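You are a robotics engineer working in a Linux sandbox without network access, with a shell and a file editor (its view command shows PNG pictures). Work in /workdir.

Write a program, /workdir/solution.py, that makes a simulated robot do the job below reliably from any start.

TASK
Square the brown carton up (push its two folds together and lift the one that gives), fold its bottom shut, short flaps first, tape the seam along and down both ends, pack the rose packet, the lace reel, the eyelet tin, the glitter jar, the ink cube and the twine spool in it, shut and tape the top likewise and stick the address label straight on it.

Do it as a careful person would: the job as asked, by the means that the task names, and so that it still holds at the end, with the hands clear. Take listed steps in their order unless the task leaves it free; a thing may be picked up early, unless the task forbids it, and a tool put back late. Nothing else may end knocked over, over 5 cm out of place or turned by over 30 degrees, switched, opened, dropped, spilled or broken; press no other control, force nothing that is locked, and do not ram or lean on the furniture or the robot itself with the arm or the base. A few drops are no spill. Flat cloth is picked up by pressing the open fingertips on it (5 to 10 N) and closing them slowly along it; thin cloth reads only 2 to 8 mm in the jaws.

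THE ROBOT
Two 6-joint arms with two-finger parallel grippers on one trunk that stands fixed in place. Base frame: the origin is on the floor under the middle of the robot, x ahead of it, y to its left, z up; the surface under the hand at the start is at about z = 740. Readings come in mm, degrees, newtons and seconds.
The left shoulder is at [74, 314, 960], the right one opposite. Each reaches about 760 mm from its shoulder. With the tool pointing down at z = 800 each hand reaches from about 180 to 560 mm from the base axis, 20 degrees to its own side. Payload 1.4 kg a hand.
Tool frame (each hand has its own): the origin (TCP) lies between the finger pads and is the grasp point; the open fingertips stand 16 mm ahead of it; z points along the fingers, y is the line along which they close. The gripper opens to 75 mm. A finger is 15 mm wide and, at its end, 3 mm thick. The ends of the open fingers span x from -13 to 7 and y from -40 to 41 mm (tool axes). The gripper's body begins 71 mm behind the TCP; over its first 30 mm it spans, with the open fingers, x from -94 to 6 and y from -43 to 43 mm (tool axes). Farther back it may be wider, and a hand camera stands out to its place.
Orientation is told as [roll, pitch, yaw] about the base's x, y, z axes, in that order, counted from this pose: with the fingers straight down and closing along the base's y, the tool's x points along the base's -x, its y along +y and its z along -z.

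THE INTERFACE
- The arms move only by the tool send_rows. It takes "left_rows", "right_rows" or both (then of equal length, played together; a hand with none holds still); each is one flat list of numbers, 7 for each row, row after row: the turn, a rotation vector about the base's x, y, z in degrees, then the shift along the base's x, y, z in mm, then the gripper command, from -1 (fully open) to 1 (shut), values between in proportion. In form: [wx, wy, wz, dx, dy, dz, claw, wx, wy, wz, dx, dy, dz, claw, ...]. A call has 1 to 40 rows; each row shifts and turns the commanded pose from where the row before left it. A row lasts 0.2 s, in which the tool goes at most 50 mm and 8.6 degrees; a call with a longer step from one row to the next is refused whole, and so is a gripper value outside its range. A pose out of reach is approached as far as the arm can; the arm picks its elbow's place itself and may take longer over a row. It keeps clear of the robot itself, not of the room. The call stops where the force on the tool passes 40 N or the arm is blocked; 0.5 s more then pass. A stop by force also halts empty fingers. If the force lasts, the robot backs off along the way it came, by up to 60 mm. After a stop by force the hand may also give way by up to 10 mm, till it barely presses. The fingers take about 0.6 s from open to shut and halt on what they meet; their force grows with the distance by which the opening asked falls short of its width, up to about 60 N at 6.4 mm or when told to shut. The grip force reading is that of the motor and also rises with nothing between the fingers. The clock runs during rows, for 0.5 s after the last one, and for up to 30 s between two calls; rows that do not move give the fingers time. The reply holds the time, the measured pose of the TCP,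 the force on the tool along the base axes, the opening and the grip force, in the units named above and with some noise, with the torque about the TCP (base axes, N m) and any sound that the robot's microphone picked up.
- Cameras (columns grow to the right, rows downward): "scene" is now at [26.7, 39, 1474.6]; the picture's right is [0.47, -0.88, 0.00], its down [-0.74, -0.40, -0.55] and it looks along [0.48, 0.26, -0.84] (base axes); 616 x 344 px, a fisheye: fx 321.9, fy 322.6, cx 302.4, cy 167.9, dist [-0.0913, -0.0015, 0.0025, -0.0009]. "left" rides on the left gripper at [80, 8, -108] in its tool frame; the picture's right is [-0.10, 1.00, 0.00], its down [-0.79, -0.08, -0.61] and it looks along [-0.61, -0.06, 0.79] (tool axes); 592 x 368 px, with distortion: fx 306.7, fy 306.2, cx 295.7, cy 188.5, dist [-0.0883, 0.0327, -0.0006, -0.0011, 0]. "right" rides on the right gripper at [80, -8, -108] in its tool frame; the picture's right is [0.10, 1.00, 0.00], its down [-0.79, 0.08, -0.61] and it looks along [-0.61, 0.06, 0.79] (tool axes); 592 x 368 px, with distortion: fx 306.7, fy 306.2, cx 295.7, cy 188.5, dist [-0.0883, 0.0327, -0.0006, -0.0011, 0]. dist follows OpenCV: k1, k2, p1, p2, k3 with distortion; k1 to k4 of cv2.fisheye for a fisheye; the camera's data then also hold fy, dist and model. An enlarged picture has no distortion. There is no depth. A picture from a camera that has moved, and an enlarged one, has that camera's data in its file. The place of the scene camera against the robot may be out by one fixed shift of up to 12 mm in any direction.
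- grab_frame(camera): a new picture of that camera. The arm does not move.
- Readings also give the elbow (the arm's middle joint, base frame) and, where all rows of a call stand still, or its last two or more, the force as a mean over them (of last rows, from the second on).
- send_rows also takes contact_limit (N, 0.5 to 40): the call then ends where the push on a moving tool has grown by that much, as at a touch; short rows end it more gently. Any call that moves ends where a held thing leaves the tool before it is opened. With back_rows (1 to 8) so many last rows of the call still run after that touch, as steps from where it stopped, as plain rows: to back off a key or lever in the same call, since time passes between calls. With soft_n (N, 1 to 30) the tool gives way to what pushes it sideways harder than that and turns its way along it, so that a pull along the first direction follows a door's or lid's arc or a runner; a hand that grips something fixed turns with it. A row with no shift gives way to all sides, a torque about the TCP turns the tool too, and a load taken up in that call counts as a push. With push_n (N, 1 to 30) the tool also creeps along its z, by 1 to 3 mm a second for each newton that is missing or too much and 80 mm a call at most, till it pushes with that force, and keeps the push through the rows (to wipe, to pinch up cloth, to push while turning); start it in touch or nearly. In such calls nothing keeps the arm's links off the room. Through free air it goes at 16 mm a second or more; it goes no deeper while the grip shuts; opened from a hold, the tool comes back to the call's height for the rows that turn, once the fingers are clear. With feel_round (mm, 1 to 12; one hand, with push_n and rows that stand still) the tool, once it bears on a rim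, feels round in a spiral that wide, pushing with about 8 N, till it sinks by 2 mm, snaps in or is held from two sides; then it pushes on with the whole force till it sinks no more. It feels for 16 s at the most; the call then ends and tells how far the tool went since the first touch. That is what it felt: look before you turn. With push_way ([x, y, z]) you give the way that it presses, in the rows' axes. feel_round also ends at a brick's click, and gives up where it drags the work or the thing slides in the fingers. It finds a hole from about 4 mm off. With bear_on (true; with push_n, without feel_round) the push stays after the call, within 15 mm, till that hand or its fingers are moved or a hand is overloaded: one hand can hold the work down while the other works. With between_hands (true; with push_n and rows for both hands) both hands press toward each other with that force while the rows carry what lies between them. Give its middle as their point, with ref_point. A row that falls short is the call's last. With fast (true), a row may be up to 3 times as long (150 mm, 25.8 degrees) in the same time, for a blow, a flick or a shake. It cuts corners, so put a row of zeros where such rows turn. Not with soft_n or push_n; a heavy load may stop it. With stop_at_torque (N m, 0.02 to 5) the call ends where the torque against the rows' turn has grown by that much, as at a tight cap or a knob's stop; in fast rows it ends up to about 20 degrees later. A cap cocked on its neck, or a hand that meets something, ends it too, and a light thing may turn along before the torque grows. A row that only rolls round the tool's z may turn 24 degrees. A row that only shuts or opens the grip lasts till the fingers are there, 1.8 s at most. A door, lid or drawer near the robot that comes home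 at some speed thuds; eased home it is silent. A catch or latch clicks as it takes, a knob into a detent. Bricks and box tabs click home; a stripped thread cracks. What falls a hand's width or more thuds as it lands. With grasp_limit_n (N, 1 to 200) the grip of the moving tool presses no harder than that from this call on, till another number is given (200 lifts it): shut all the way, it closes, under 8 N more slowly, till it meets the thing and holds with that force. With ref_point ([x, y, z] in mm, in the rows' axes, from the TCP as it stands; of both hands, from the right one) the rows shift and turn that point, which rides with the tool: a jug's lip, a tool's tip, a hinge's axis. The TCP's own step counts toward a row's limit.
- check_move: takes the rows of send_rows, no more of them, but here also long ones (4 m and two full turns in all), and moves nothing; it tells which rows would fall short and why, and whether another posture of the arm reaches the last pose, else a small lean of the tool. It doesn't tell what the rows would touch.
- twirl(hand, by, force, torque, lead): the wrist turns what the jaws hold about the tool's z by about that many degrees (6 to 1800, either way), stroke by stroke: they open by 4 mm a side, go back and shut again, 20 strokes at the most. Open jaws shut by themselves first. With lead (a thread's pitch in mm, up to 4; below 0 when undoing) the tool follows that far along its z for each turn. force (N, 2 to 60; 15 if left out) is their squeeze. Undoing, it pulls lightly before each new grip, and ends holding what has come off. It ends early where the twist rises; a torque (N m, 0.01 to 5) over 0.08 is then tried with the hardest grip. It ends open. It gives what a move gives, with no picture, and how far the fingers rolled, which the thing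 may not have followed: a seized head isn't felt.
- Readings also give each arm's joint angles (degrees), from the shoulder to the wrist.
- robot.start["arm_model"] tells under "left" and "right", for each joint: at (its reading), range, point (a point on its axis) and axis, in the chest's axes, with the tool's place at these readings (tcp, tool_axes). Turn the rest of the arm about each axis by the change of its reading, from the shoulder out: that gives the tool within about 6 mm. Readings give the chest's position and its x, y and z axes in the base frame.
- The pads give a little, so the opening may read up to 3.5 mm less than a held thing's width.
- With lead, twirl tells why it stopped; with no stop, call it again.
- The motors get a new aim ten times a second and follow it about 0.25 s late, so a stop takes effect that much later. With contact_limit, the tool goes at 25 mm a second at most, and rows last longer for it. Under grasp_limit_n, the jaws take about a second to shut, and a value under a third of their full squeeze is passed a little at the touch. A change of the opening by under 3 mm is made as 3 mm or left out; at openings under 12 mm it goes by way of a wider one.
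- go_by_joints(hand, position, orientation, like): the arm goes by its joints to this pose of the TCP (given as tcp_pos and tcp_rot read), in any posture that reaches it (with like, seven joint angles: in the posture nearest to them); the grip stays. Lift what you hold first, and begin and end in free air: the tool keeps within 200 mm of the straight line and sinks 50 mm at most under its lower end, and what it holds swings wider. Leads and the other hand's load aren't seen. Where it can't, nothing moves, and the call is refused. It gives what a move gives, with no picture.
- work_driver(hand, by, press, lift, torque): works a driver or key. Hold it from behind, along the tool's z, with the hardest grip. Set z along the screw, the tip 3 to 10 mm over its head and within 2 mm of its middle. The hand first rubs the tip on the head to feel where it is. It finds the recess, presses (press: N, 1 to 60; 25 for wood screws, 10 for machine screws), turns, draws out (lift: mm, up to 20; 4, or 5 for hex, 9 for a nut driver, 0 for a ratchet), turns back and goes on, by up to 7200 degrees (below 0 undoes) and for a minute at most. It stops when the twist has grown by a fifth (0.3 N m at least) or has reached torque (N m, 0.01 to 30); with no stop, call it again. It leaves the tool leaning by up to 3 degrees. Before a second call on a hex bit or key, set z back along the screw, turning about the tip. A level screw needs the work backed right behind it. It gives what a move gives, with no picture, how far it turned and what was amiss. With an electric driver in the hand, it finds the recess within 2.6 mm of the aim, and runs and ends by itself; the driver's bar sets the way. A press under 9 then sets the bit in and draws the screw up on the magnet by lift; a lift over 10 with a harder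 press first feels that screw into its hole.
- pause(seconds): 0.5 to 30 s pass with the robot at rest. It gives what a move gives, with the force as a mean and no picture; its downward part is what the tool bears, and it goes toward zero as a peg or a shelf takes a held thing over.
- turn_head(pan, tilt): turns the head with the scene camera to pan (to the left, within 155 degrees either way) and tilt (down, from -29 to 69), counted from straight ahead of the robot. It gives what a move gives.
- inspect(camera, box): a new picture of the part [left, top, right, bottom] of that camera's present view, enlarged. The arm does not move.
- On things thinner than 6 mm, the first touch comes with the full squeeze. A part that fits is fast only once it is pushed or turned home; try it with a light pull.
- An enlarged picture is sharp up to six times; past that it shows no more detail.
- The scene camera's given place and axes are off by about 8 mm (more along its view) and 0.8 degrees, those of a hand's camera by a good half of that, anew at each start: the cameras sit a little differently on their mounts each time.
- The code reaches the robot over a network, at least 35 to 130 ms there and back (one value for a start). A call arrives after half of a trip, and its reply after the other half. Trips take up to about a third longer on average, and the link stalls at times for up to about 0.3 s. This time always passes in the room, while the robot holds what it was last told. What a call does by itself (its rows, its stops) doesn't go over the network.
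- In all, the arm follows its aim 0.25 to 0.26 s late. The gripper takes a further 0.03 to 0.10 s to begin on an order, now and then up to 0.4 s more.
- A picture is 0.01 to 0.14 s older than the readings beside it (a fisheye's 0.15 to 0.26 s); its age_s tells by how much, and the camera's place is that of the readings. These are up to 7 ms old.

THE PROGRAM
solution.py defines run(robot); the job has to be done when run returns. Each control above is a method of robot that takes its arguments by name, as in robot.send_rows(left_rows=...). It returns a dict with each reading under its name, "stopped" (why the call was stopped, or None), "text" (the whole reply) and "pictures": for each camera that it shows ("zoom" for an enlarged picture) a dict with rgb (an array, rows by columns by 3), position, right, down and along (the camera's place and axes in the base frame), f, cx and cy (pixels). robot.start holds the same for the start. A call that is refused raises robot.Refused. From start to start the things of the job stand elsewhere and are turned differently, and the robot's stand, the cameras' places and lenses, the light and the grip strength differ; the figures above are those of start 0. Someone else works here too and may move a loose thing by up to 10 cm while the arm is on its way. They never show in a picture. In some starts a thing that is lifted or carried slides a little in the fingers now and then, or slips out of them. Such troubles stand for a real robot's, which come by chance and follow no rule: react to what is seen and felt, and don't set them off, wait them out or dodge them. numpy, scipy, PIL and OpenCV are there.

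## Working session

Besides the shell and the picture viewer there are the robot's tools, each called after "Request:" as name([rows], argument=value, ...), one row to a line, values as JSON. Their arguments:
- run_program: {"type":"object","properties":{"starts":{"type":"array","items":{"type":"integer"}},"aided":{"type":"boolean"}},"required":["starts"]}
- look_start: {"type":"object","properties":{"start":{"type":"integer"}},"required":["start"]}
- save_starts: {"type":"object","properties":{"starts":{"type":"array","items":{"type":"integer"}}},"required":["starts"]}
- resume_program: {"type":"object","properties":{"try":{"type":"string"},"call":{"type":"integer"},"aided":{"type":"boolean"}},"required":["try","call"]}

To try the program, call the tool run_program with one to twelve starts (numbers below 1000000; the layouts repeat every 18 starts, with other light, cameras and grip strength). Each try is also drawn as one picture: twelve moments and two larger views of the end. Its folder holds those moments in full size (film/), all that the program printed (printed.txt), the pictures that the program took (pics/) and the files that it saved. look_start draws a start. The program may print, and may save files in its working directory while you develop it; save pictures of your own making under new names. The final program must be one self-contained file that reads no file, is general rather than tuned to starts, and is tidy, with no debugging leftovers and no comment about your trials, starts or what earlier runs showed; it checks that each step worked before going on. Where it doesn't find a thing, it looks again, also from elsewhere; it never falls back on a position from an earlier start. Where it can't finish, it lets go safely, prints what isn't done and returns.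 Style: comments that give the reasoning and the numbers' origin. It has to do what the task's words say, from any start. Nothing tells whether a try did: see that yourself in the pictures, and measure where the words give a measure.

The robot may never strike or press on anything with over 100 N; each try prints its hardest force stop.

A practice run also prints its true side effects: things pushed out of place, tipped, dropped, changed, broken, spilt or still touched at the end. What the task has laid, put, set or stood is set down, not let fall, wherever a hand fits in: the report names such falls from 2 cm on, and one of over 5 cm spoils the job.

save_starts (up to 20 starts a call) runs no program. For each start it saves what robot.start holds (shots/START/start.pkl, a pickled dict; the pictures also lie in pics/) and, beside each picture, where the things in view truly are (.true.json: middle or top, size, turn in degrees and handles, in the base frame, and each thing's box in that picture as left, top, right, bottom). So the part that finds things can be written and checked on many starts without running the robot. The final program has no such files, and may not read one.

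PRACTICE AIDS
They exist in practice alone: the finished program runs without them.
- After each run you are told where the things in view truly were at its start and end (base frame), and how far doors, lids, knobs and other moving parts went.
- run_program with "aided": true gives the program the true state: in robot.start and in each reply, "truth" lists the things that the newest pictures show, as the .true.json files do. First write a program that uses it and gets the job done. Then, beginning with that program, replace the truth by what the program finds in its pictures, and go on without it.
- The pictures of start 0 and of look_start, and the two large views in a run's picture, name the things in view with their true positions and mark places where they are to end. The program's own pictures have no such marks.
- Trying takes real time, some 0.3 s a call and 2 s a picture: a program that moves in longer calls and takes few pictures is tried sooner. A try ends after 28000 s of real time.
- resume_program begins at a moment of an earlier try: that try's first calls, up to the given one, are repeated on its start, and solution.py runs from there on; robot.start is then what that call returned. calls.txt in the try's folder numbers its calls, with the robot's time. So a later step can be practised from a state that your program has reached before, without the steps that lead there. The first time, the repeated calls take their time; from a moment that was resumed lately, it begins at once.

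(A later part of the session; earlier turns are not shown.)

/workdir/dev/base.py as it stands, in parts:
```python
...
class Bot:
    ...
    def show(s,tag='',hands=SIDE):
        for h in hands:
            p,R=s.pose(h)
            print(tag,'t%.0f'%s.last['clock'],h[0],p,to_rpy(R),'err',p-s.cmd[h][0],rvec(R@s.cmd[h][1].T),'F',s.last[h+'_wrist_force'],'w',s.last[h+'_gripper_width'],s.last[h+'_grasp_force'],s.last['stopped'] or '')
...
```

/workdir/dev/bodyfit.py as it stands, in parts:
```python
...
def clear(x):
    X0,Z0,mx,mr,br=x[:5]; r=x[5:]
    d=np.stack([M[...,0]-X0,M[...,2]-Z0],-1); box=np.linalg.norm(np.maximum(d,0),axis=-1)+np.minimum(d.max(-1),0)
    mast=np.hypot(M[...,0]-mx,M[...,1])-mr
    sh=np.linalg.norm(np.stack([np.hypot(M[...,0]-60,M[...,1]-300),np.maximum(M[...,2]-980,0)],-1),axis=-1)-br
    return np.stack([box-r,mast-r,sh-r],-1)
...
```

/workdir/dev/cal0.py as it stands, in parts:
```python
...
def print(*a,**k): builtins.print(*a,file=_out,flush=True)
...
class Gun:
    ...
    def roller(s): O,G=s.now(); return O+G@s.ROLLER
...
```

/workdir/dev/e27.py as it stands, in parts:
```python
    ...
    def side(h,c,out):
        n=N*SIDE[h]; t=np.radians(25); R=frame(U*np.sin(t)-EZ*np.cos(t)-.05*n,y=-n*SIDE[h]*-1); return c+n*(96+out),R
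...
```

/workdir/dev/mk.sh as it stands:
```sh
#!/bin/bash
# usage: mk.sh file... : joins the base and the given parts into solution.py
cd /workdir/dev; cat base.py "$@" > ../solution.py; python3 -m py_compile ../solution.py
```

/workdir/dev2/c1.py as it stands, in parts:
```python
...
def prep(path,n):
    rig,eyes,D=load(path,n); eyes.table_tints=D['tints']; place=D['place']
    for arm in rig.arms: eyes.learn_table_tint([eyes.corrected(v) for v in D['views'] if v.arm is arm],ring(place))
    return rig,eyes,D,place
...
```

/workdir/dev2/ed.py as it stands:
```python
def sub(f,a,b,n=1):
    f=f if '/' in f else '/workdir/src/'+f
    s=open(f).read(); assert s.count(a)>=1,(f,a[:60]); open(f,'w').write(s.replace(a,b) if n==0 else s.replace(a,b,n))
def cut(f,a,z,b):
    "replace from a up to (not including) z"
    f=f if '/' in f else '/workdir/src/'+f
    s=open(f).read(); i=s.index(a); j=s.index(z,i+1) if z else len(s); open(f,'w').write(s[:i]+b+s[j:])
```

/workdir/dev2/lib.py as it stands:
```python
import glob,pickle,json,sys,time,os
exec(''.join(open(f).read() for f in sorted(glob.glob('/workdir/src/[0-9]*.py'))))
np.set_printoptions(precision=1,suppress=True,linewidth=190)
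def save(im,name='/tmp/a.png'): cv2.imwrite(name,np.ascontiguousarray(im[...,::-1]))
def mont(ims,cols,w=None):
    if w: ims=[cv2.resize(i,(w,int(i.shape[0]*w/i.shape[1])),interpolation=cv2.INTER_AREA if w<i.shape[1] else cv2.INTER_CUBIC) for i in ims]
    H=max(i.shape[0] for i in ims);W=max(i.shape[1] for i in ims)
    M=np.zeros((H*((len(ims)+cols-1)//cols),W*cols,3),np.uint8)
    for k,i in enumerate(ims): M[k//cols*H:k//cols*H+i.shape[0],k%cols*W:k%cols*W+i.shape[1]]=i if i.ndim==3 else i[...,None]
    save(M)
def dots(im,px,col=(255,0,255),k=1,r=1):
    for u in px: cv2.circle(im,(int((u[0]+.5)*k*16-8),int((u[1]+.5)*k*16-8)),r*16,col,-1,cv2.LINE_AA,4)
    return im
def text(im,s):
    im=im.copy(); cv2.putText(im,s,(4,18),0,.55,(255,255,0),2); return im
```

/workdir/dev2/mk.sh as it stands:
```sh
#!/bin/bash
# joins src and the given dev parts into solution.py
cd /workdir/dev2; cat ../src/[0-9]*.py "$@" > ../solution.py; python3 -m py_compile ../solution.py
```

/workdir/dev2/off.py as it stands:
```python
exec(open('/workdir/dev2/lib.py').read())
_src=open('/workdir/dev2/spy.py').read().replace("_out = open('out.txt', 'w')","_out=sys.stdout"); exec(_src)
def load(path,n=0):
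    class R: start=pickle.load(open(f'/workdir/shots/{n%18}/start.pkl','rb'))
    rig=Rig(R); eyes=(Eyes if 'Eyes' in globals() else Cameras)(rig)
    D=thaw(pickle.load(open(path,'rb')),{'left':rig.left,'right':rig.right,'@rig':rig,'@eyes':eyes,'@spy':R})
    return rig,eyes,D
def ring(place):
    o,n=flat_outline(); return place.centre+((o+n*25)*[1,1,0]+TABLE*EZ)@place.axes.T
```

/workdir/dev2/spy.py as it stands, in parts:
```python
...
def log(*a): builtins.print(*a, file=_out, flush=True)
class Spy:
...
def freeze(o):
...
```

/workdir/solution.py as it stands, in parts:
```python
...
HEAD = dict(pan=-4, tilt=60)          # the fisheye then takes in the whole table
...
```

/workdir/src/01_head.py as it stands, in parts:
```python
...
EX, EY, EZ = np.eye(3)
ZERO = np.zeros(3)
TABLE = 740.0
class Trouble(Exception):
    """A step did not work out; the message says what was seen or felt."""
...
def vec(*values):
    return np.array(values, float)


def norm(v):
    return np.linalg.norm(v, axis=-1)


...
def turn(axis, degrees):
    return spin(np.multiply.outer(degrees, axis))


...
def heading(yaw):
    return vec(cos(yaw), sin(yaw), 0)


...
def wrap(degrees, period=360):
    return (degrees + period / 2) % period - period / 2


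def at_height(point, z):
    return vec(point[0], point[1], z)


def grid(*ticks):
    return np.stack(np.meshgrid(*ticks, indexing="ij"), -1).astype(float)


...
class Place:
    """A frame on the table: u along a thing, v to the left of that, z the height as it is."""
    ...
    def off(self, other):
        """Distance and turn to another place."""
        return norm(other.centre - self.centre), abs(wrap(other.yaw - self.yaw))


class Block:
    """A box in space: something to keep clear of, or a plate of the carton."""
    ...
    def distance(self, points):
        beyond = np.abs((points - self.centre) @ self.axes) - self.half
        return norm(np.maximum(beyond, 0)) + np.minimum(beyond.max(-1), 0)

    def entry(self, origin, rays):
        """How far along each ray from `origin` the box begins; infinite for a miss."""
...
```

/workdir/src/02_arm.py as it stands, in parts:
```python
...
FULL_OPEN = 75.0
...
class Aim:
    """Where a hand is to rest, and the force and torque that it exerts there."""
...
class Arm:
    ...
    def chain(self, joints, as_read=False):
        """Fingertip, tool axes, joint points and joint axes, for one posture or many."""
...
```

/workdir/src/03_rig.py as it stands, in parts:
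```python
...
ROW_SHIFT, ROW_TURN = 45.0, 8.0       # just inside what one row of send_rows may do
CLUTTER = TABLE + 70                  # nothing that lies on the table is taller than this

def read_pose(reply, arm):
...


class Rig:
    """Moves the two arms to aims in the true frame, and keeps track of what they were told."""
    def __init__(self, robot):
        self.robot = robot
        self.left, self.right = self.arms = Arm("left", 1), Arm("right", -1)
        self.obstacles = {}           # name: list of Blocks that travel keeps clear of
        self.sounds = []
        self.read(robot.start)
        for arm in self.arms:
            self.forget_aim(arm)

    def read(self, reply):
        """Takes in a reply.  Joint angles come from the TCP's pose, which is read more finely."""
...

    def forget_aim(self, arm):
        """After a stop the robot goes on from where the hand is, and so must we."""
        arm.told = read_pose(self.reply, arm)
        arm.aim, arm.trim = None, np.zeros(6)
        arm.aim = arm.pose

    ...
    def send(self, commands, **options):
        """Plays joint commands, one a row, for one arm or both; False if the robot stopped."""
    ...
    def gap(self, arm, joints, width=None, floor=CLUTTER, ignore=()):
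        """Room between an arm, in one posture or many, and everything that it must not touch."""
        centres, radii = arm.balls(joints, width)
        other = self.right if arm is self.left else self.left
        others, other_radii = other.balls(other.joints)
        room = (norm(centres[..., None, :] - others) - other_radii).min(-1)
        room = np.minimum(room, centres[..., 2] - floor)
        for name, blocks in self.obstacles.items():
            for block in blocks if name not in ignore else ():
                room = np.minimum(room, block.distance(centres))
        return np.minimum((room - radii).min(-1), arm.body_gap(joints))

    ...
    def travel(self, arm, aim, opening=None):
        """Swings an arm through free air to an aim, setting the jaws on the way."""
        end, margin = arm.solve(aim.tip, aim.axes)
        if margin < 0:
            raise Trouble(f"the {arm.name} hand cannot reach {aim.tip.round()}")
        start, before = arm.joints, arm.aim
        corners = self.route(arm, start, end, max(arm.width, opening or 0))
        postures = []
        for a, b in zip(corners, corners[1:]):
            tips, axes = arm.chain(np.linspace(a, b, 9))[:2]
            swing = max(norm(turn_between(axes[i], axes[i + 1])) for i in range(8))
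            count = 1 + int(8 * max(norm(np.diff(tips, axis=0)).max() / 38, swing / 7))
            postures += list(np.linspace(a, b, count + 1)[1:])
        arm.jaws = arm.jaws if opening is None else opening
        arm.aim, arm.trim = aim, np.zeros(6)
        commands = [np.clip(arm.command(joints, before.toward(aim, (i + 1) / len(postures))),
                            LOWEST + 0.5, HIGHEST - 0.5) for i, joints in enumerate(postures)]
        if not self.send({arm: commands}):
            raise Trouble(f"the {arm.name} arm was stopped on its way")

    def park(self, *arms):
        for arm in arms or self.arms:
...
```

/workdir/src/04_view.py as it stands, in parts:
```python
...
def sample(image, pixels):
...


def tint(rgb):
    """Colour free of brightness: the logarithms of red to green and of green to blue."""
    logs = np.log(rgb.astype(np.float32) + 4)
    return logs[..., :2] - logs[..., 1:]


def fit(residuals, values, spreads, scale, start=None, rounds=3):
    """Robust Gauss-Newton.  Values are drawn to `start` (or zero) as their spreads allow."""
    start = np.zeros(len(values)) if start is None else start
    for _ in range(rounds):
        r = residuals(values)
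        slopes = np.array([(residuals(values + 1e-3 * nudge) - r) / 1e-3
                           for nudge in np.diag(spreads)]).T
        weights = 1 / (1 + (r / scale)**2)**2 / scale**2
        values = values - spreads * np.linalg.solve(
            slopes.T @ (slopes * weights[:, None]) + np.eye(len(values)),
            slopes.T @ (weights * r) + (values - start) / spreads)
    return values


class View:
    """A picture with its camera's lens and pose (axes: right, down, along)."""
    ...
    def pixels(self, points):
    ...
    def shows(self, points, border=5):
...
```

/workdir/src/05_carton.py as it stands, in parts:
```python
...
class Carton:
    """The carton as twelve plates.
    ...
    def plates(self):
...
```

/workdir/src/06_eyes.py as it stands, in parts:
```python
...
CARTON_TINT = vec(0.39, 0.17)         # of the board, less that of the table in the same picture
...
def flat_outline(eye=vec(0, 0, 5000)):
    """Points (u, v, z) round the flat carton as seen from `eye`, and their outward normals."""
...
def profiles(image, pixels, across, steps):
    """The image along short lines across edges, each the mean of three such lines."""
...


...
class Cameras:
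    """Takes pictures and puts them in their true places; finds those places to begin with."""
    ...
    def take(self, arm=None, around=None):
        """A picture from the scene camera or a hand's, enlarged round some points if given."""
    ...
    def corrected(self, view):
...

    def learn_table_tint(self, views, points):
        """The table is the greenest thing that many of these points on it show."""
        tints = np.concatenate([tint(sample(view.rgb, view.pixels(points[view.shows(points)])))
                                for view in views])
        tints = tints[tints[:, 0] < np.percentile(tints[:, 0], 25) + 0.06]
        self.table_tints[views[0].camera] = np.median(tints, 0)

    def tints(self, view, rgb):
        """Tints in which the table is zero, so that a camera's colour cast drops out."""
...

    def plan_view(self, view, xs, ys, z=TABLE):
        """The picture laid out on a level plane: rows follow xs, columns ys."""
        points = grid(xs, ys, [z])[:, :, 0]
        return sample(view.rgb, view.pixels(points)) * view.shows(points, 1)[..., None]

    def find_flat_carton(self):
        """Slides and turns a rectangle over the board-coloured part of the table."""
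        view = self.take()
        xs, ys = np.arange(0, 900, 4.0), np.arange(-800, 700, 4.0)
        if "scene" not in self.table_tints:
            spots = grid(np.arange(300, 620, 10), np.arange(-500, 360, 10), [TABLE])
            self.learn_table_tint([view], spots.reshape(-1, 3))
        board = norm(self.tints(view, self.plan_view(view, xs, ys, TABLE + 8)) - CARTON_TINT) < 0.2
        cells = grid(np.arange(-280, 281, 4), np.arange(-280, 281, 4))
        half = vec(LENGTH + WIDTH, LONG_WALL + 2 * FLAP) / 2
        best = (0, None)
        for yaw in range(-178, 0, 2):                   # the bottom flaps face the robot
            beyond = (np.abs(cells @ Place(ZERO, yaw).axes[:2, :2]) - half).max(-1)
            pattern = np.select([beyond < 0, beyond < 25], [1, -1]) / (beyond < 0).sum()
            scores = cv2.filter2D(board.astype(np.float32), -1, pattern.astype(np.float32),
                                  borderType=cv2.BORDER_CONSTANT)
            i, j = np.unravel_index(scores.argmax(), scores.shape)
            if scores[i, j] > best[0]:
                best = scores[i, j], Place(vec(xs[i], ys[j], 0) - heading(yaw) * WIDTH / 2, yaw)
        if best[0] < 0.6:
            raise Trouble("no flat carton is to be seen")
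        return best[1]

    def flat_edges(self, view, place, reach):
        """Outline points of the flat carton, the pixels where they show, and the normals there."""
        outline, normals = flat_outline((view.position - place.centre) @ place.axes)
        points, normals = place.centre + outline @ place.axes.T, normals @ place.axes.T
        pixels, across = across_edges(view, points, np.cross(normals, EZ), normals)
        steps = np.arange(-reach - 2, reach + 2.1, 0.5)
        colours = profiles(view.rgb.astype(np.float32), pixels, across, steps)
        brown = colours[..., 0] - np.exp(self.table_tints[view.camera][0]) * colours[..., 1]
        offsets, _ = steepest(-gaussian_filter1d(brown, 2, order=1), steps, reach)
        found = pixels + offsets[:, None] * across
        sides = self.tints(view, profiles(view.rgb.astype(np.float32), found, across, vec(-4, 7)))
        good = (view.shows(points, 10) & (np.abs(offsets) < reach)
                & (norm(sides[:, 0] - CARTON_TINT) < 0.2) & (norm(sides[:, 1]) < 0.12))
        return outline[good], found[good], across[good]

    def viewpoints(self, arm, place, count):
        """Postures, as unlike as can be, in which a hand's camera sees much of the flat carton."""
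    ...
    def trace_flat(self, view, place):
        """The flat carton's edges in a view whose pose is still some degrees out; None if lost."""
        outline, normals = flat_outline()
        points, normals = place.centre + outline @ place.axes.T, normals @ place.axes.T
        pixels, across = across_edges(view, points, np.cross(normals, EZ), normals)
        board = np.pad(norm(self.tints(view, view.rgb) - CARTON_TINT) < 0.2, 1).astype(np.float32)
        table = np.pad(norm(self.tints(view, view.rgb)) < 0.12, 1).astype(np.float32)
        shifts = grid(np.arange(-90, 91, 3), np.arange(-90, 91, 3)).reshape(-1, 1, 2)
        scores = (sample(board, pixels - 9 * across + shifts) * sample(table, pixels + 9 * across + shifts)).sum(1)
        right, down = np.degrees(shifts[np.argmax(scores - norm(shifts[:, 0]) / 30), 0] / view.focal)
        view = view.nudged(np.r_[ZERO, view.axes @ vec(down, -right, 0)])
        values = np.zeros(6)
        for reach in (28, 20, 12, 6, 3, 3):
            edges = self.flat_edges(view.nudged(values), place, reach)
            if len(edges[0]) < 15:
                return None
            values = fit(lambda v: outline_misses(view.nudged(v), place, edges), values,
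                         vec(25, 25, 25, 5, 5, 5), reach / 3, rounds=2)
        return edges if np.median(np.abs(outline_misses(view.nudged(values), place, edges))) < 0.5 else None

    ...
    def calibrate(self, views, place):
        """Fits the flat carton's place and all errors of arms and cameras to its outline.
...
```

View /tmp/a.png

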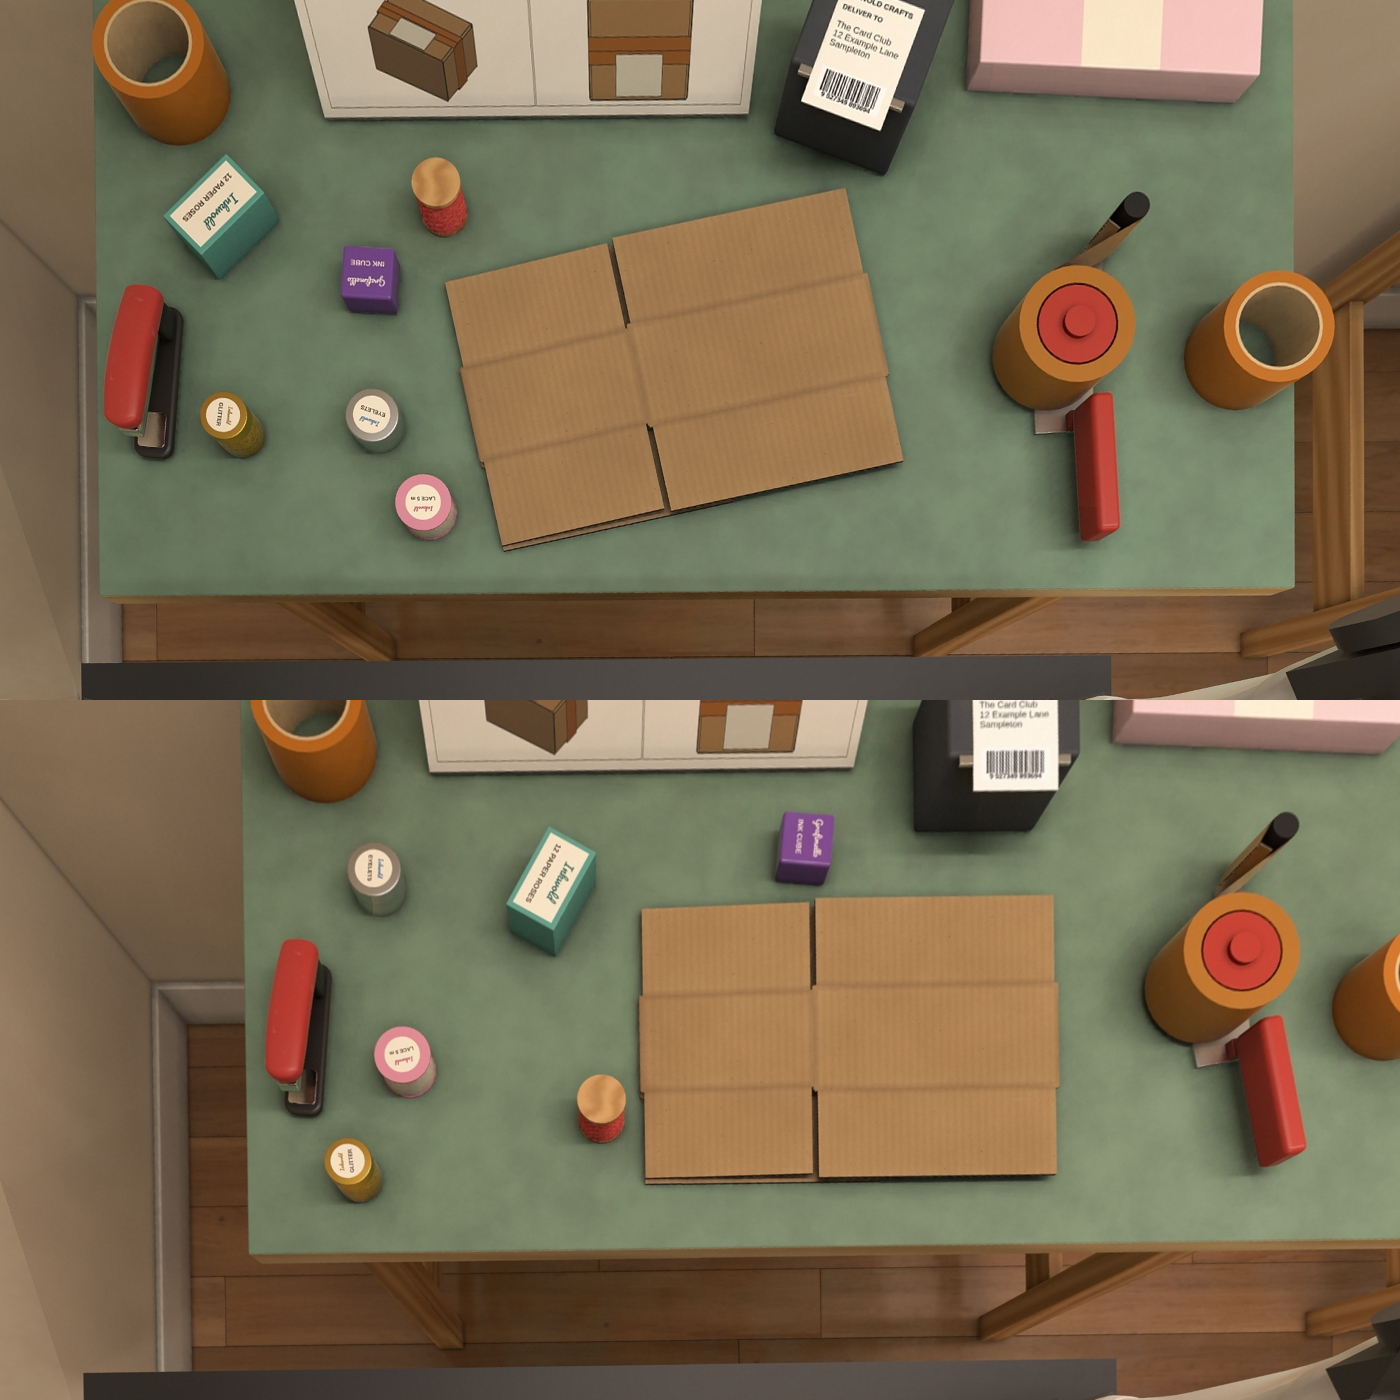

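```bash
cd /workdir/dev2; cat >> off.py <<'E'
NAMES=['rose packet','lace reel','eyelet tin','glitter jar','ink cube','twine spool']
def truth_map(t,place):
    "maps true xy/yaw into my frame, given the carton in both"
    d=place.yaw-t['yaw']; return lambda o,key='centre': Place(place.centre+turn(EZ,d)@(at_height(np.ravel(o[key]),0)-at_height(t['centre'],0)),o.get('yaw',0)+d)
E
cat > c5.py <<'E'
exec(open('/workdir/dev2/c1.py').read().split("if __name__")[0])
ims=[]; S={}
for n in (0,1,4,14,17):
    rig,eyes,D,place=prep(f'/workdir/runs/051_start{n}/D.pkl',n); place=eyes.calibrate(D['views'],place); T=D['truth']; m=truth_map(T['brown carton'],place)
    D['tiles']=[eyes.corrected(t) for t in D['tiles']]; D['views']=[eyes.corrected(t) for t in D['views']]; D['whole']=eyes.corrected(D['whole']); D['place']=place; D['tints']=eyes.table_tints
    pickle.dump(freeze(D),open(f'/tmp/S{n}.pkl','wb'))
    if n in (0,4,17):
      for name in NAMES+['address label']:
        p=m(T[name]); z=T[name]['foot_top_z'][1]-(name[0]=='a'); k=.25*(1.5 if name[0]=='a' else 1); g=grid(np.arange(-100,100)*-k*2,np.arange(-100,100)*-k*2,[z])[:,:,0]@p.axes.T+p.centre
        v=max(D['tiles'],key=lambda v:v.shows(g).sum()); im=sample(v.rgb,v.pixels(g)); im[100,::20]=im[::20,100]=im[101,::20]=im[::20,101]=(0,0,255); ims.append(im)
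print(T['red tape gun'],T['address label'])
mont(ims,7)
E
python3 c5.py
```

```text
{'name': 'red tape gun', 'centre': [357.0, -460.0, 769.0], 'size': [307.0, 125.0, 58.0], 'yaw': -1.0, 'tilt': 0, 'foot_top_z': [740.0, 798.0], 'handles': [[263.0, -476.0, 769.0]]} {'name': 'address label', 'centre': [570.0, -327.0, 815.0], 'size': [76.0, 114.0, 0.0], 'yaw': -98.0, 'tilt': 0, 'foot_top_z': [814.0, 816.0]}
```

View /tmp/a.png

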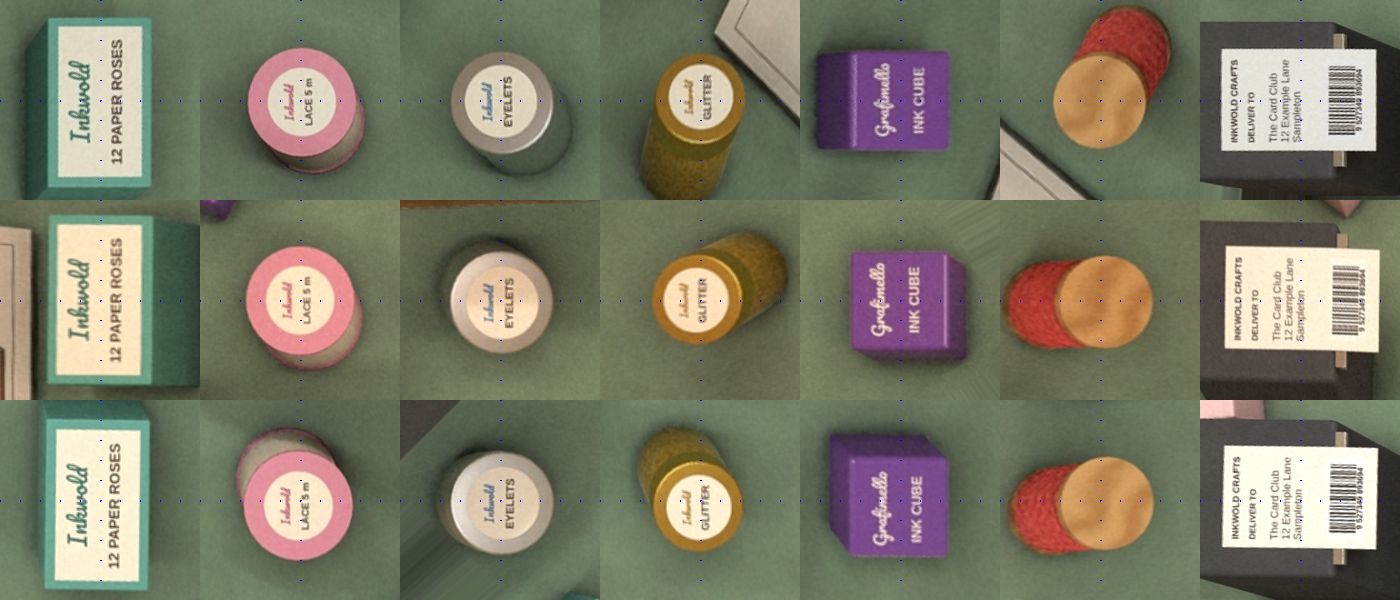

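```bash
cd /workdir/dev2; cat > c6.py <<'E'
exec(open('/workdir/dev2/off.py').read())
np.set_printoptions(precision=2)
def ringpts(r0,r1): return np.array([heading(a)*r for a in range(0,360,15) for r in np.linspace(r0,r1,3)])
def rectpts(a,b,c=(0,0)): return grid(np.linspace(-a,a,9)+c[0],np.linspace(-b,b,9)+c[1],[0]).reshape(-1,3)
P={'white pk':('rose packet',774,rectpts(34,18)),'teal':('rose packet',774,np.r_[rectpts(38,.5,(0,23.5)),rectpts(38,.5,(0,-23.5))]),'white re':('lace reel',766,ringpts(5,15)),'pink':('lace reel',766,ringpts(20,24)),
'white ti':('eyelet tin',766,ringpts(5,15)),'steel':('eyelet tin',766,ringpts(20.5,23)),'white ja':('glitter jar',783,ringpts(5,13)),'gold':('glitter jar',783,ringpts(18,20)),'purple':('ink cube',764,rectpts(22,22)),'wood':('twine spool',778,ringpts(5,20)),'label':('address label',815,rectpts(33,52))}
R={k:[] for k in P}; gs=[]
for n in (0,1,4,14,17):
    rig,eyes,D=load(f'/tmp/S{n}.pkl',n); T=D['truth']; m=truth_map(T['brown carton'],D['place']); tab={}
    for cam in ('scene','left','right'):
        W=[v for v in D['views'] if v.camera==cam]; pts=ring(D['place']); c=np.concatenate([sample(v.rgb,v.pixels(pts[v.shows(pts)])) for v in W]); c=c[norm(tint(c)-D['tints'][cam])<.08]; tab[cam]=np.log(np.median(c,0)+4)
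    print(n,{k:np.exp(v).round() for k,v in tab.items()})
    for k,(name,z,pts) in P.items():
        p=m(T[name]); w=pts@p.axes.T+p.centre+z*EZ
        for v in D['tiles']+D['views']:
            if v.shows(w,15).all() and (v.arm is None or (v.pixels(w)[:,1].max()<180 and norm(w[0]-v.position)<380)):
                f=np.log(sample(v.rgb,v.pixels(w))+4.)-tab[v.camera]; R[k].append(np.median(np.c_[f[:,:2]-f[:,1:],f[:,1]],0))
    t=T['red tape gun']; p=m(t,'handles'); g=grid(np.arange(270,-90,-1),np.arange(110,-80,-1),[0])[:,:,0]@p.axes.T+p.centre
    for z in (798,780)[:1+(n<2)]:
        v=max(D['tiles'],key=lambda v:v.shows(g+z*EZ).sum()); im=eyes.plan_view(D['whole'],[0],[0]); 
        im=sample(D['whole'].rgb,D['whole'].pixels(g+z*EZ))
        for v in D['tiles']: im=np.where(v.shows(g+z*EZ,1)[...,None],sample(v.rgb,v.pixels(g+z*EZ)),im)
        im[10::20,110]=im[270,10::20]=(0,255,255); gs.append(im)
for k,r in R.items(): print(k,len(r),np.median(r,0),np.percentile(r,5,0),np.percentile(r,95,0))
mont(gs,7)
E
python3 c6.py
```

```text
0 {'scene': array([113., 130., 104.]), 'left': array([133., 151., 123.]), 'right': array([113., 119.,  91.])}
1 {'scene': array([115., 130., 103.]), 'left': array([117., 130., 101.]), 'right': array([118., 125.,  93.])}
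4 {'scene': array([124., 131., 100.]), 'left': array([121., 133., 106.]), 'right': array([110., 118.,  94.])}
14 {'scene': array([128., 139., 110.]), 'left': array([160., 175., 144.]), 'right': array([141., 159., 132.])}
17 {'scene': array([125., 142., 113.]), 'left': array([124., 139., 110.]), 'right': array([105., 117.,  93.])}
white pk 10 [ 0.17 -0.12  0.54] [ 0.13 -0.14  0.5 ] [ 0.2  -0.09  0.57]
teal 10 [-0.25 -0.09  0.2 ] [-0.32 -0.1   0.07] [-0.19 -0.07  0.24]
white re 16 [ 0.18 -0.1   0.52] [ 0.14 -0.12  0.42] [ 0.22 -0.09  0.63]
pink 10 [ 0.55 -0.29  0.08] [ 0.52 -0.3   0.02] [ 0.57 -0.28  0.19]
white ti 10 [ 0.21 -0.09  0.45] [ 0.18 -0.1   0.34] [ 0.22 -0.07  0.57]
steel 8 [ 0.22 -0.1   0.07] [ 0.17 -0.16 -0.06] [ 0.23 -0.06  0.5 ]
white ja 8 [ 0.18 -0.08  0.51] [ 0.18 -0.09  0.48] [ 0.22 -0.08  0.55]
gold 8 [ 0.4   0.65 -0.14] [ 0.26  0.14 -0.21] [ 0.43  0.71 -0.12]
purple 9 [ 0.57 -0.8  -0.49] [ 0.46 -0.84 -0.59] [ 0.6  -0.6  -0.36]
wood 11 [0.41 0.25 0.07] [ 0.37  0.2  -0.03] [0.44 0.28 0.11]
label 5 [ 0.13 -0.16  0.6 ] [ 0.11 -0.17  0.57] [ 0.17 -0.14  0.62]
```

View /tmp/a.png

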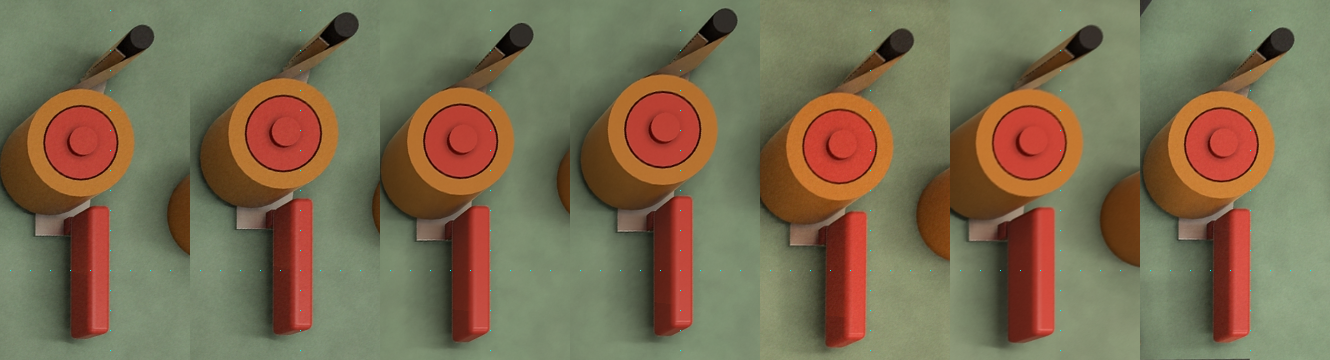

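```bash
cd /workdir/src; git -C /workdir status >/dev/null 2>&1 || (cd /workdir && git init -q . && printf 'runs\nshots\npics\nstart0\n__pycache__\n' > .gitignore); cat > 07_things.py <<'E'


# --------------------------------------------------------------------------- loose things

# Colours as Cameras.hues gives them (the table is zero): the mean, and how far from it counts.
WHITE = vec((0.17, -0.12, 0.55), (0.12, 0.12, 0.28))
PALE = vec((0.20, -0.11, 0.30), (0.11, 0.10, 0.55))
TEAL = vec((-0.30, -0.09, -0.10), (0.20, 0.14, 0.80))
PINK = vec((0.55, -0.29, 0.08), (0.18, 0.14, 0.45))
GOLD = vec((0.45, 0.65, -0.25), (0.25, 0.33, 0.70))
PURPLE = vec((0.57, -0.80, -0.60), (0.33, 0.40, 1.00))
WOOD = vec((0.41, 0.25, 0.07), (0.14, 0.15, 0.40))
RED = vec((1.25, -0.08, -0.90), (0.42, 0.25, 0.90))
BLACK = vec((0.20, -0.15, -1.50), (0.25, 0.20, 0.75))


class Patch:
    """A level disc (size: radius) or rectangle (size: half sides) of one colour on a thing."""

    def __init__(self, colour, height, size, centre=(0, 0), hole=None):
        self.colour, self.height, self.size, self.centre, self.hole = colour, height, size, centre, hole
        self.radius = norm(vec(*centre)) + norm(np.atleast_1d(size))

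    def pattern(self, cells, cell):
        """Weights that score 1 where the patch has its colour and a 4 mm rim round it has not."""
        def beyond(size):
            return norm(cells - self.centre) - size if np.isscalar(size) else (np.abs(cells - self.centre) - size).max(-1)

        outward = beyond(self.size)
        if self.hole is not None:
            outward = np.maximum(outward, -beyond(self.hole))
        inside = np.clip(0.5 - outward / cell, 0, 1)
        rim = np.clip(0.5 - (outward - 4) / cell, 0, 1) - inside
        inside *= 0.1 + np.exp(np.minimum(outward, 0) / 4)        # the edge tells most about the place
        return (inside / inside.sum() - rim / rim.sum()).astype(np.float32)


class Thing:
    """Something to be found and handled.  It looks the same when turned by `symmetry`."""

    def __init__(self, name, size, symmetry, patches):
        self.name, self.size, self.symmetry, self.patches = name, vec(*size), symmetry, patches
        self.radius = norm(self.size[:2]) / 2 if symmetry else size[0] / 2
        self.height = size[2]
        self.place = None

    def blocks(self, place=None):
        """A box round it, or two crossed ones for a round thing."""
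        place, half = place or self.place, self.size / 2
        if self.symmetry:
            return [Block(place(0, 0, TABLE + half[2]), place.axes, half)]
        return [Block(place(0, 0, TABLE + half[2]), turn(EZ, yaw), half * (0.95, 0.5, 1)) for yaw in (0, 60, 120)]


class Gun(Thing):
    """The tape gun on its side.  Its frame: the handle's middle, u toward the roller."""

    def blocks(self, place=None):
        place = place or self.place
        parts = ((3, 0, 65, 13), (127, 28, 50, 50), (205, -16, 42, 32), (52, 38, 18, 28))
        return [Block(place(u, v, TABLE + 29), place.axes, (a, b, 29)) for u, v, a, b in parts]


def things_of_the_job():
    """Sizes and marks as measured in pictures."""
    return (
        Thing("rose packet", (85, 52, 34), 180,
              [Patch(WHITE, 34, (37, 21)), Patch(TEAL, 34, (42.5, 26), hole=(37, 21))]),
        Thing("lace reel", (54, 54, 26), 0, [Patch(WHITE, 26, 17.5), Patch(PINK, 26, 27, hole=17.5)]),
        Thing("eyelet tin", (52, 52, 26), 0, [Patch(PALE, 26, 25.5)]),
        Thing("ink cube", (50, 50, 24), 90, [Patch(PURPLE, 24, (25, 25)), Patch(PURPLE, 2, (25, 25))]),
        Thing("glitter jar", (45, 45, 43), 0, [Patch(WHITE, 43, 16), Patch(GOLD, 43, 22.5, hole=16)]),
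        Thing("twine spool", (46, 46, 38), 0, [Patch(WOOD, 38, 23)]),
        Gun("tape gun", (307, 125, 58), 360,
            [Patch(RED, 57, 36, (127, 27.5)), Patch(BLACK, 55, 12.5, (233, -33)), Patch(RED, 42, (62, 12), (3, 0))]),
        Thing("address label", (114, 76, 75), 180, [Patch(WHITE, 75, (57, 38))]))


class Eyes(Cameras):
    """Finds things in pictures."""

    def likeness(self, view, rgb, colour):
        return 1 / (1 + (((self.hues(view, rgb) - colour[0]) / colour[1])**2).sum(-1)**3).astype(np.float32)

    def match(self, view, thing, centre, reach, cell, yaws, base=TABLE, taken=()):
        """Lays each patch's plane out flat and slides the patch over it: best score and place."""
        span = int(max(patch.radius for patch in thing.patches) / cell) + int(6 / cell)
        ticks = [np.arange(-n - span, n + span + 1) * cell for n in (np.ones(2) * reach / cell).astype(int)]
        xs, ys = centre[0] + ticks[0], centre[1] + ticks[1]
        cells = grid(*[np.arange(-span, span + 1) * cell] * 2)
        letters = np.ones((1 + 2 * int(1.6 / cell),) * 2)         # closing wipes out the print
        maps = [cv2.morphologyEx(self.likeness(view, self.plan_view(view, xs, ys, base + patch.height), patch.colour),
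                                 cv2.MORPH_CLOSE, letters) for patch in thing.patches]
        spots = grid(xs[span:-span], ys[span:-span], [TABLE])[:, :, 0]
        free = np.ones(spots.shape[:2], bool)
        for block in taken:
            free &= block.distance(spots) > 10
        best = (-1, None)
        for yaw in yaws:
            own = cells @ Place(ZERO, yaw).axes[:2, :2]
            scores = free * np.mean([cv2.matchTemplate(image, patch.pattern(own, cell), cv2.TM_CCORR)
                                     for image, patch in zip(maps, thing.patches)], 0)
            if scores.max() > best[0]:
                best = scores.max(), Place(spots[np.unravel_index(scores.argmax(), free.shape)], yaw)
        return best

    def find(self, view, thing, centre, reach, yaws=None, base=TABLE, taken=()):
        """A thing's place within `reach` of a point, coarsely and then finely; None if not there."""
        size = max(patch.radius for patch in thing.patches)
        step = 200 / size if thing.symmetry else 0                # degrees that move its rim 3.5 mm
        low, high = yaws or (0, thing.symmetry)
        place = self.match(view, thing, centre, reach, 2, np.arange(low, high + 0.1, step or 1), base, taken)[1]
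        for reach, cell, part in ((5, 1, 0.33), (2, 0.5, 0.1)):
            turns = np.unique(place.yaw + step * part * np.arange(-3, 4))
            score, place = self.match(view, thing, place.centre, reach, cell, turns, base)
        self.score = score
        return place if score > 0.5 else None

    def survey(self, low=(170, -820), high=(830, 570)):
        """Enlarged scene pictures of a part of the table, joined as if seen straight down."""
        counts = np.ceil(np.subtract(high, low) / 380).astype(int)
        xs, ys = (np.linspace(a, b, n + 1) for a, b, n in zip(low, high, counts))
        return self.stitch([self.take(around=grid(xs[i:i + 2] + (-15, 15), ys[j:j + 2] + (-15, 15), [TABLE]).reshape(-1, 3))
                            for i in range(counts[0]) for j in range(counts[1])], low, high)

    def stitch(self, tiles, low, high, cell=0.7):
        xs, ys = np.arange(low[0], high[0] + 90, cell), np.arange(low[1] - 60, high[1] + 60, cell)
        rgb = 0
        for view in [self.corrected(self.latest["scene"])] + tiles:
            plan = self.plan_view(view, xs, ys)
            rgb = np.where(plan.any(-1, keepdims=True), plan, rgb)
        x, y, z = view.position
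        joined = View(dict(rgb=rgb, position=view.position, right=EY, down=EX, along=-EZ, f=(z - TABLE) / cell,
                           cx=(y - ys[0]) / cell, cy=(x - xs[0]) / cell))
        joined.camera = "scene"
        return joined
E
python3 - <<'E'
exec(open('/workdir/dev2/ed.py').read())
cut('06_eyes.py','    def learn_table_tint','    def plan_view','''    def learn_table(self, views, points):
        """The table is the greenest thing that many of these points on it show."""
        hues = np.concatenate([hue(sample(view.rgb, view.pixels(points[view.shows(points)]))) for view in views])
        self.table_hues[views[0].camera] = np.median(hues[hues[:, 0] < np.percentile(hues[:, 0], 25) + 0.06], 0)

    def hues(self, view, rgb):
        """Hues in which the table is zero, so that a camera's colour cast and gain drop out."""
        return hue(rgb) - self.table_hues[view.camera]

    def is_table(self, view, rgb):
        return norm(self.hues(view, rgb)[..., :2]) < 0.12

    def is_board(self, view, rgb):
        return norm(self.hues(view, rgb)[..., :2] - CARTON_TINT) < 0.2

''')
cut('04_view.py','def tint(','def fit(','''def hue(rgb):
    """Logarithms of red to green and of green to blue, which shade leaves alone, and of green."""
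    logs = np.log(rgb.astype(np.float32) + 4)
    return np.concatenate([logs[..., :2] - logs[..., 1:], logs[..., 1:2]], -1)


''')
f='06_eyes.py'
sub(f,'table_tints','table_hues',0); sub(f,'learn_table_tint','learn_table',0)
sub(f,'norm(self.tints(view, self.plan_view(view, xs, ys, TABLE + 8)) - CARTON_TINT) < 0.2','self.is_board(view, self.plan_view(view, xs, ys, TABLE + 8))')
sub(f,'sides = self.tints(view, profiles(view.rgb.astype(np.float32), found, across, vec(-4, 7)))','sides = profiles(view.rgb.astype(np.float32), found, across, vec(-4, 7))')
sub(f,'(norm(sides[:, 0] - CARTON_TINT) < 0.2) & (norm(sides[:, 1]) < 0.12))','self.is_board(view, sides[:, 0]) & self.is_table(view, sides[:, 1]))')
sub(f,'norm(self.tints(view, view.rgb) - CARTON_TINT) < 0.2','self.is_board(view, view.rgb)')
sub(f,'norm(self.tints(view, view.rgb)) < 0.12','self.is_table(view, view.rgb)')
sub('03_rig.py','CLUTTER = TABLE + 70 ','CLUTTER = TABLE + 80 ')
E
cd ../dev2; cat > c7.py <<'E'
exec(open('/workdir/dev2/off.py').read())
for n in (0,1,4,14,17):
    rig,eyes,D=load(f'/tmp/S{n}.pkl',n); T=D['truth']; m=truth_map(T['brown carton'],D['place']); eyes.corrected=lambda v:v; eyes.latest['scene']=D['whole']
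    eyes.learn_table([D['whole']],grid(np.arange(300,620,10),np.arange(-500,360,10),[TABLE]).reshape(-1,3))
    for a in rig.arms: eyes.learn_table([v for v in D['views'] if v.arm is a],ring(D['place']))
    t=time.time(); S=eyes.stitch(D['tiles'],(170,-820),(830,570)); taken=[]; out=[]
    for th in things_of_the_job():
        if th.name=='tape gun': p=eyes.find(S,th,vec(390,-500,0),(200,230),(-30,40)); q=m(T['red tape gun'],'handles')
        elif th.name=='address label': p=eyes.find(S,th,vec(650,-280,0),(160,220)); q=m(T[th.name]); q=Place(q.centre,q.yaw+90)
        else: p=eyes.find(S,th,vec(470,70,0),(290,420),taken=taken); q=m(T[th.name])
        o='%s %.2f'%(th.name[-4:],eyes.score)
        if p:
            taken+=th.blocks(p); o+=' %.0f %.0f'%tuple((p.centre-q.centre)[:2])+(' %.1fd'%wrap(p.yaw-q.yaw,th.symmetry) if th.symmetry else '')
            hs=[]
            for v in D['views']:
                w=np.array([p(a,b,TABLE+th.height) for a in(-th.size[0]/2,th.size[0]/2) for b in(-30,30)])
                if v.arm and v.shows(w,15).all() and v.pixels(w)[:,1].max()<170 and norm(w[0]-v.position)<450:
                    r=eyes.find(v,th,p.centre,30,(p.yaw-10,p.yaw+10) if th.symmetry else None); hs.append('%.2f'%eyes.score+(':%.1f'%norm(r.centre-p.centre) if r else ''))
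            o+=str(hs)
        out.append(o)
    print(n,'%.1f'%(time.time()-t),' | '.join(out))
E
python3 c7.py
```

```text
0 13.2 cket 0.74 -0 -0 -0.2d['0.52:1.1', '0.62:0.5'] | reel 0.86 -1 -1[] |  tin 0.84 -1 -1[] | cube 0.63 1 1 0.5d['0.37'] |  jar 0.76 -2 -1[] | pool 0.91 0 0['0.73:1.4'] |  gun 0.68 1 2 -0.5d[] | abel 0.83 1 -0 -0.0d[]
1 12.5 cket 0.74 -1 1 0.5d[] | reel 0.86 -0 -1['0.84:1.0'] |  tin 0.89 -1 -2['0.85:0.5'] | cube 0.44 |  jar 0.76 -4 -3[] | pool 0.89 -0 1['0.74:2.9'] |  gun 0.68 3 2 -0.2d[] | abel 0.88 3 0 0.7d[]
4 12.8 cket 0.73 1 -0 -0.8d[] | reel 0.87 -0 -0['0.78:1.4', '0.79:1.1'] |  tin 0.90 1 1['0.83:1.4'] | cube 0.42 |  jar 0.76 -1 -2['0.61:2.2'] | pool 0.89 3 0['0.84:3.6'] |  gun 0.66 -3 4 -0.9d[] | abel 0.79 -0 -2 -1.2d[]
14 12.4 cket 0.70 1 -0 0.5d[] | reel 0.83 1 -0[] |  tin 0.63 -0 -0[] | cube 0.45 |  jar 0.73 -2 -2['0.57:0.5'] | pool 0.92 0 -0['0.37', '0.26', '0.46', '0.79:0.0', '0.82:0.5', '0.64:5.7', '0.84:0.7', '0.73:1.1', '0.84:0.7'] |  gun 0.67 1 3 -0.2d[] | abel 0.78 1 -0 -0.1d['0.68:1.8']
17 13.3 cket 0.71 3 -1 -0.8d['0.69:0.7', '0.47'] | reel 0.87 3 0[] |  tin 0.89 2 -1['0.75:1.0'] | cube 0.40 |  jar 0.77 1 -2[] | pool 0.89 3 -1['0.89:1.1'] |  gun 0.66 -1 3 -0.7d[] | abel 0.84 0 -3 -0.9d[]bash: git: command not found
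```

```bash
cd /workdir/dev2; python3 - <<'E'
exec(open('/workdir/dev2/ed.py').read())
f='07_things.py'
sub(f,'PALE = vec((0.20, -0.11, 0.30), (0.11, 0.10, 0.55))','PALE = vec((0.19, -0.11, 0.20), (0.12, 0.11, 0.70))')
cut(f,'class Thing:','    def blocks','''class Thing:
    """Something to be found and handled.

    It looks the same when turned by `symmetry` (0 if round).  A match has to score `least`,
    which is about two thirds of what it scores in plain view.
    """

    def __init__(self, name, size, symmetry, least, patches):
        self.name, self.size, self.symmetry = name, vec(*size), symmetry
        self.least, self.patches = least, patches
        self.radius = norm(self.size[:2]) / 2 if symmetry else size[0] / 2
        self.height = size[2]
        self.place = None

''')
cut(f,'        Thing("rose packet"','class Eyes','''        Thing("rose packet", (85, 52, 34), 180, 0.45,
              [Patch(WHITE, 34, (37, 21)), Patch(TEAL, 34, (42.5, 26), hole=(37, 21))]),
        Thing("lace reel", (54, 54, 26), 0, 0.57, [Patch(WHITE, 26, 17.5), Patch(PINK, 26, 27, hole=17.5)]),
        Thing("eyelet tin", (52, 52, 26), 0, 0.6, [Patch(PALE, 26, 25.5)]),
        Thing("ink cube", (50, 50, 24), 90, 0.28, [Patch(PURPLE, 24, (25, 25)), Patch(PURPLE, 2, (25, 25))]),
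        Thing("glitter jar", (45, 45, 39), 0, 0.52, [Patch(WHITE, 40, 16), Patch(GOLD, 40, 22.5, hole=16)]),
        Thing("twine spool", (46, 46, 38), 0, 0.65, [Patch(WOOD, 38, 23)]),
        Gun("tape gun", (307, 125, 58), 360, 0.45,
            [Patch(RED, 57, 36, (127, 27.5)), Patch(BLACK, 55, 12.5, (233, -33)), Patch(RED, 42, (62, 12), (3, 0))]),
        Thing("address label", (114, 76, 75), 180, 0.55, [Patch(WHITE, 75, (57, 38))]))


class Terrain:
    """Where the table ends and where it holds things that are none of the job's."""

    XS, YS, CELL = np.arange(120, 880, 4), np.arange(-860, 620, 4), 4
    HEIGHT = TABLE + 62               # of the stapler, the tallest of those near the work

    def __init__(self, eyes, survey, known):
        points = grid(self.XS, self.YS, [TABLE])[:, :, 0]
        bare = eyes.is_table(survey, eyes.plan_view(survey, self.XS, self.YS)).astype(np.uint8)
        table = np.zeros_like(bare)
        cv2.fillConvexPoly(table, cv2.convexHull(cv2.findNonZero(cv2.morphologyEx(bare, cv2.MORPH_OPEN, np.ones((7, 7))))), 1)
        for block in known:
            grown = Block(block.centre, block.axes, block.half + 8)
            bare |= np.isfinite(grown.entry(survey.position, points - survey.position))
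        others = cv2.morphologyEx((1 - bare) & (table | (points[..., 0] > 620)), cv2.MORPH_OPEN, np.ones((4, 4)))
        self.to_edge, self.to_others = (self.CELL * (cv2.distanceTransform(free, cv2.DIST_L2, 5) - 0.5)
                                        for free in (table, 1 - others))
        self.near_edge = float(points[:, np.abs(self.YS + 50) < 200][table[:, np.abs(self.YS + 50) < 200] > 0, 0].min())

    def read(self, distances, points):
        return sample(distances, (points[..., 1::-1] - (self.YS[0], self.XS[0])) / self.CELL)

    def distance(self, points):
        return np.hypot(np.maximum(self.read(self.to_others, points), 0), np.maximum(points[..., 2] - self.HEIGHT, 0))


''')
sub(f,"return place if score > 0.5 else None","return place if score > thing.least else None")
E
cat > ../src/08_setup.py <<'E'


# ---------------------------------------------------------------------------- getting ready

class Setup:
    """What the robot knows of the table, and how it comes to know it."""

    def __init__(self, robot):
        self.rig = Rig(robot)
        self.eyes = Eyes(self.rig)
        self.left, self.right = self.rig.arms
        *self.items, self.gun, self.label = things_of_the_job()
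        self.carton = None

    def calibrate(self):
        """Both hands look at the flat carton from many postures; that shows their errors."""
        rig, eyes = self.rig, self.eyes
        rig.park()
        rig.read(rig.robot.turn_head(**HEAD))
        eyes.latest.clear()
        rig.obstacles["back"] = [Block(vec(900, 0, 900), np.eye(3), (340, 900, 300))]
        place = eyes.find_flat_carton()
        halves = [[place(u + a, b, TABLE) for a in (-135, 135) for b in (-165, 165)] for u in (-15, 185)]
        views = [eyes.take(around=half) for half in halves]
        outline, normals = flat_outline()
        beside = place.centre + ((outline + 25 * normals) * (1, 1, 0) + TABLE * EZ) @ place.axes.T
        for arm in rig.arms:
            for joints in eyes.viewpoints(arm, place, 15):
                try:
                    rig.travel(arm, Aim(*arm.chain(joints)[:2]), FULL_OPEN)
                except Trouble:
                    continue                                    # one view less does no harm
                views.append(eyes.take(arm))
            rig.park(arm)
            eyes.learn_table([view for view in views if view.arm is arm], beside)
        if place.off(eyes.find_flat_carton())[0] > 8:
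            raise Trouble("the carton was moved while the cameras looked at it")
        self.views = views
        self.carton = Carton(eyes.calibrate(views, place), lying=True, corner=2)
        for arm in rig.arms:
            rig.forget_aim(arm, told=arm.told)

    def survey(self):
        """Finds everything on the table."""
        rig, eyes = self.rig, self.eyes
        rig.park()
        view = self.view = eyes.survey()
        known = self.carton.plates()
        searches = [(self.gun, vec(390, -500, 0), (220, 260), (-45, 55)), (self.label, vec(650, -280, 0), (190, 240), None)]
        for thing, centre, reach, yaws in searches + [(item, vec(470, 70, 0), (290, 420), None) for item in self.items]:
            thing.place = eyes.find(view, thing, centre, reach, yaws, taken=known)
            if thing.place is None:
                raise Trouble(f"the {thing.name} is not to be seen")
            if thing is not self.label:
                known += thing.blocks()
        rig.terrain = Terrain(eyes, view, known)
E
python3 - <<'E'
exec(open('/workdir/dev2/ed.py').read())
f='03_rig.py'
sub(f,'''    def forget_aim(self, arm):
        """After a stop the robot goes on from where the hand is, and so must we."""
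        arm.told = read_pose(self.reply, arm)
''','''    def forget_aim(self, arm, told=None):
        """After a stop the robot goes on from where the hand is, and so must we."""
        arm.told = told or read_pose(self.reply, arm)
''')
sub(f,"        self.sounds = []\n","        self.terrain = None\n        self.sounds = []\n")
sub(f,"        for name, blocks in self.obstacles.items():","        if self.terrain:\n            room = np.minimum(room, self.terrain.distance(centres))\n        for name, blocks in self.obstacles.items():")
sub(f,"if not self.send({arm: commands}):","if not self.send({arm: commands + commands[-1:] * 2}):")
E
cat > t3.py <<'E'
def run(robot):
    spy=Spy(robot); job=Setup(spy); t0=time.time()
    try:
        job.calibrate(); log('calibrated',spy.n,spy.clock,len(job.views)); job.survey(); log('surveyed',spy.n,spy.clock)
    except Exception: log(traceback.format_exc())
    pickle.dump(freeze(dict(job=vars(job),rig=vars(job.rig),eyes=vars(job.eyes),arms=[vars(a) for a in job.rig.arms],truth=spy.truth)),open('D.pkl','wb')); log('calls',spy.n,spy.clock,time.time()-t0)
E
./mk.sh spy.py t3.py
```

```text
(no output)
```

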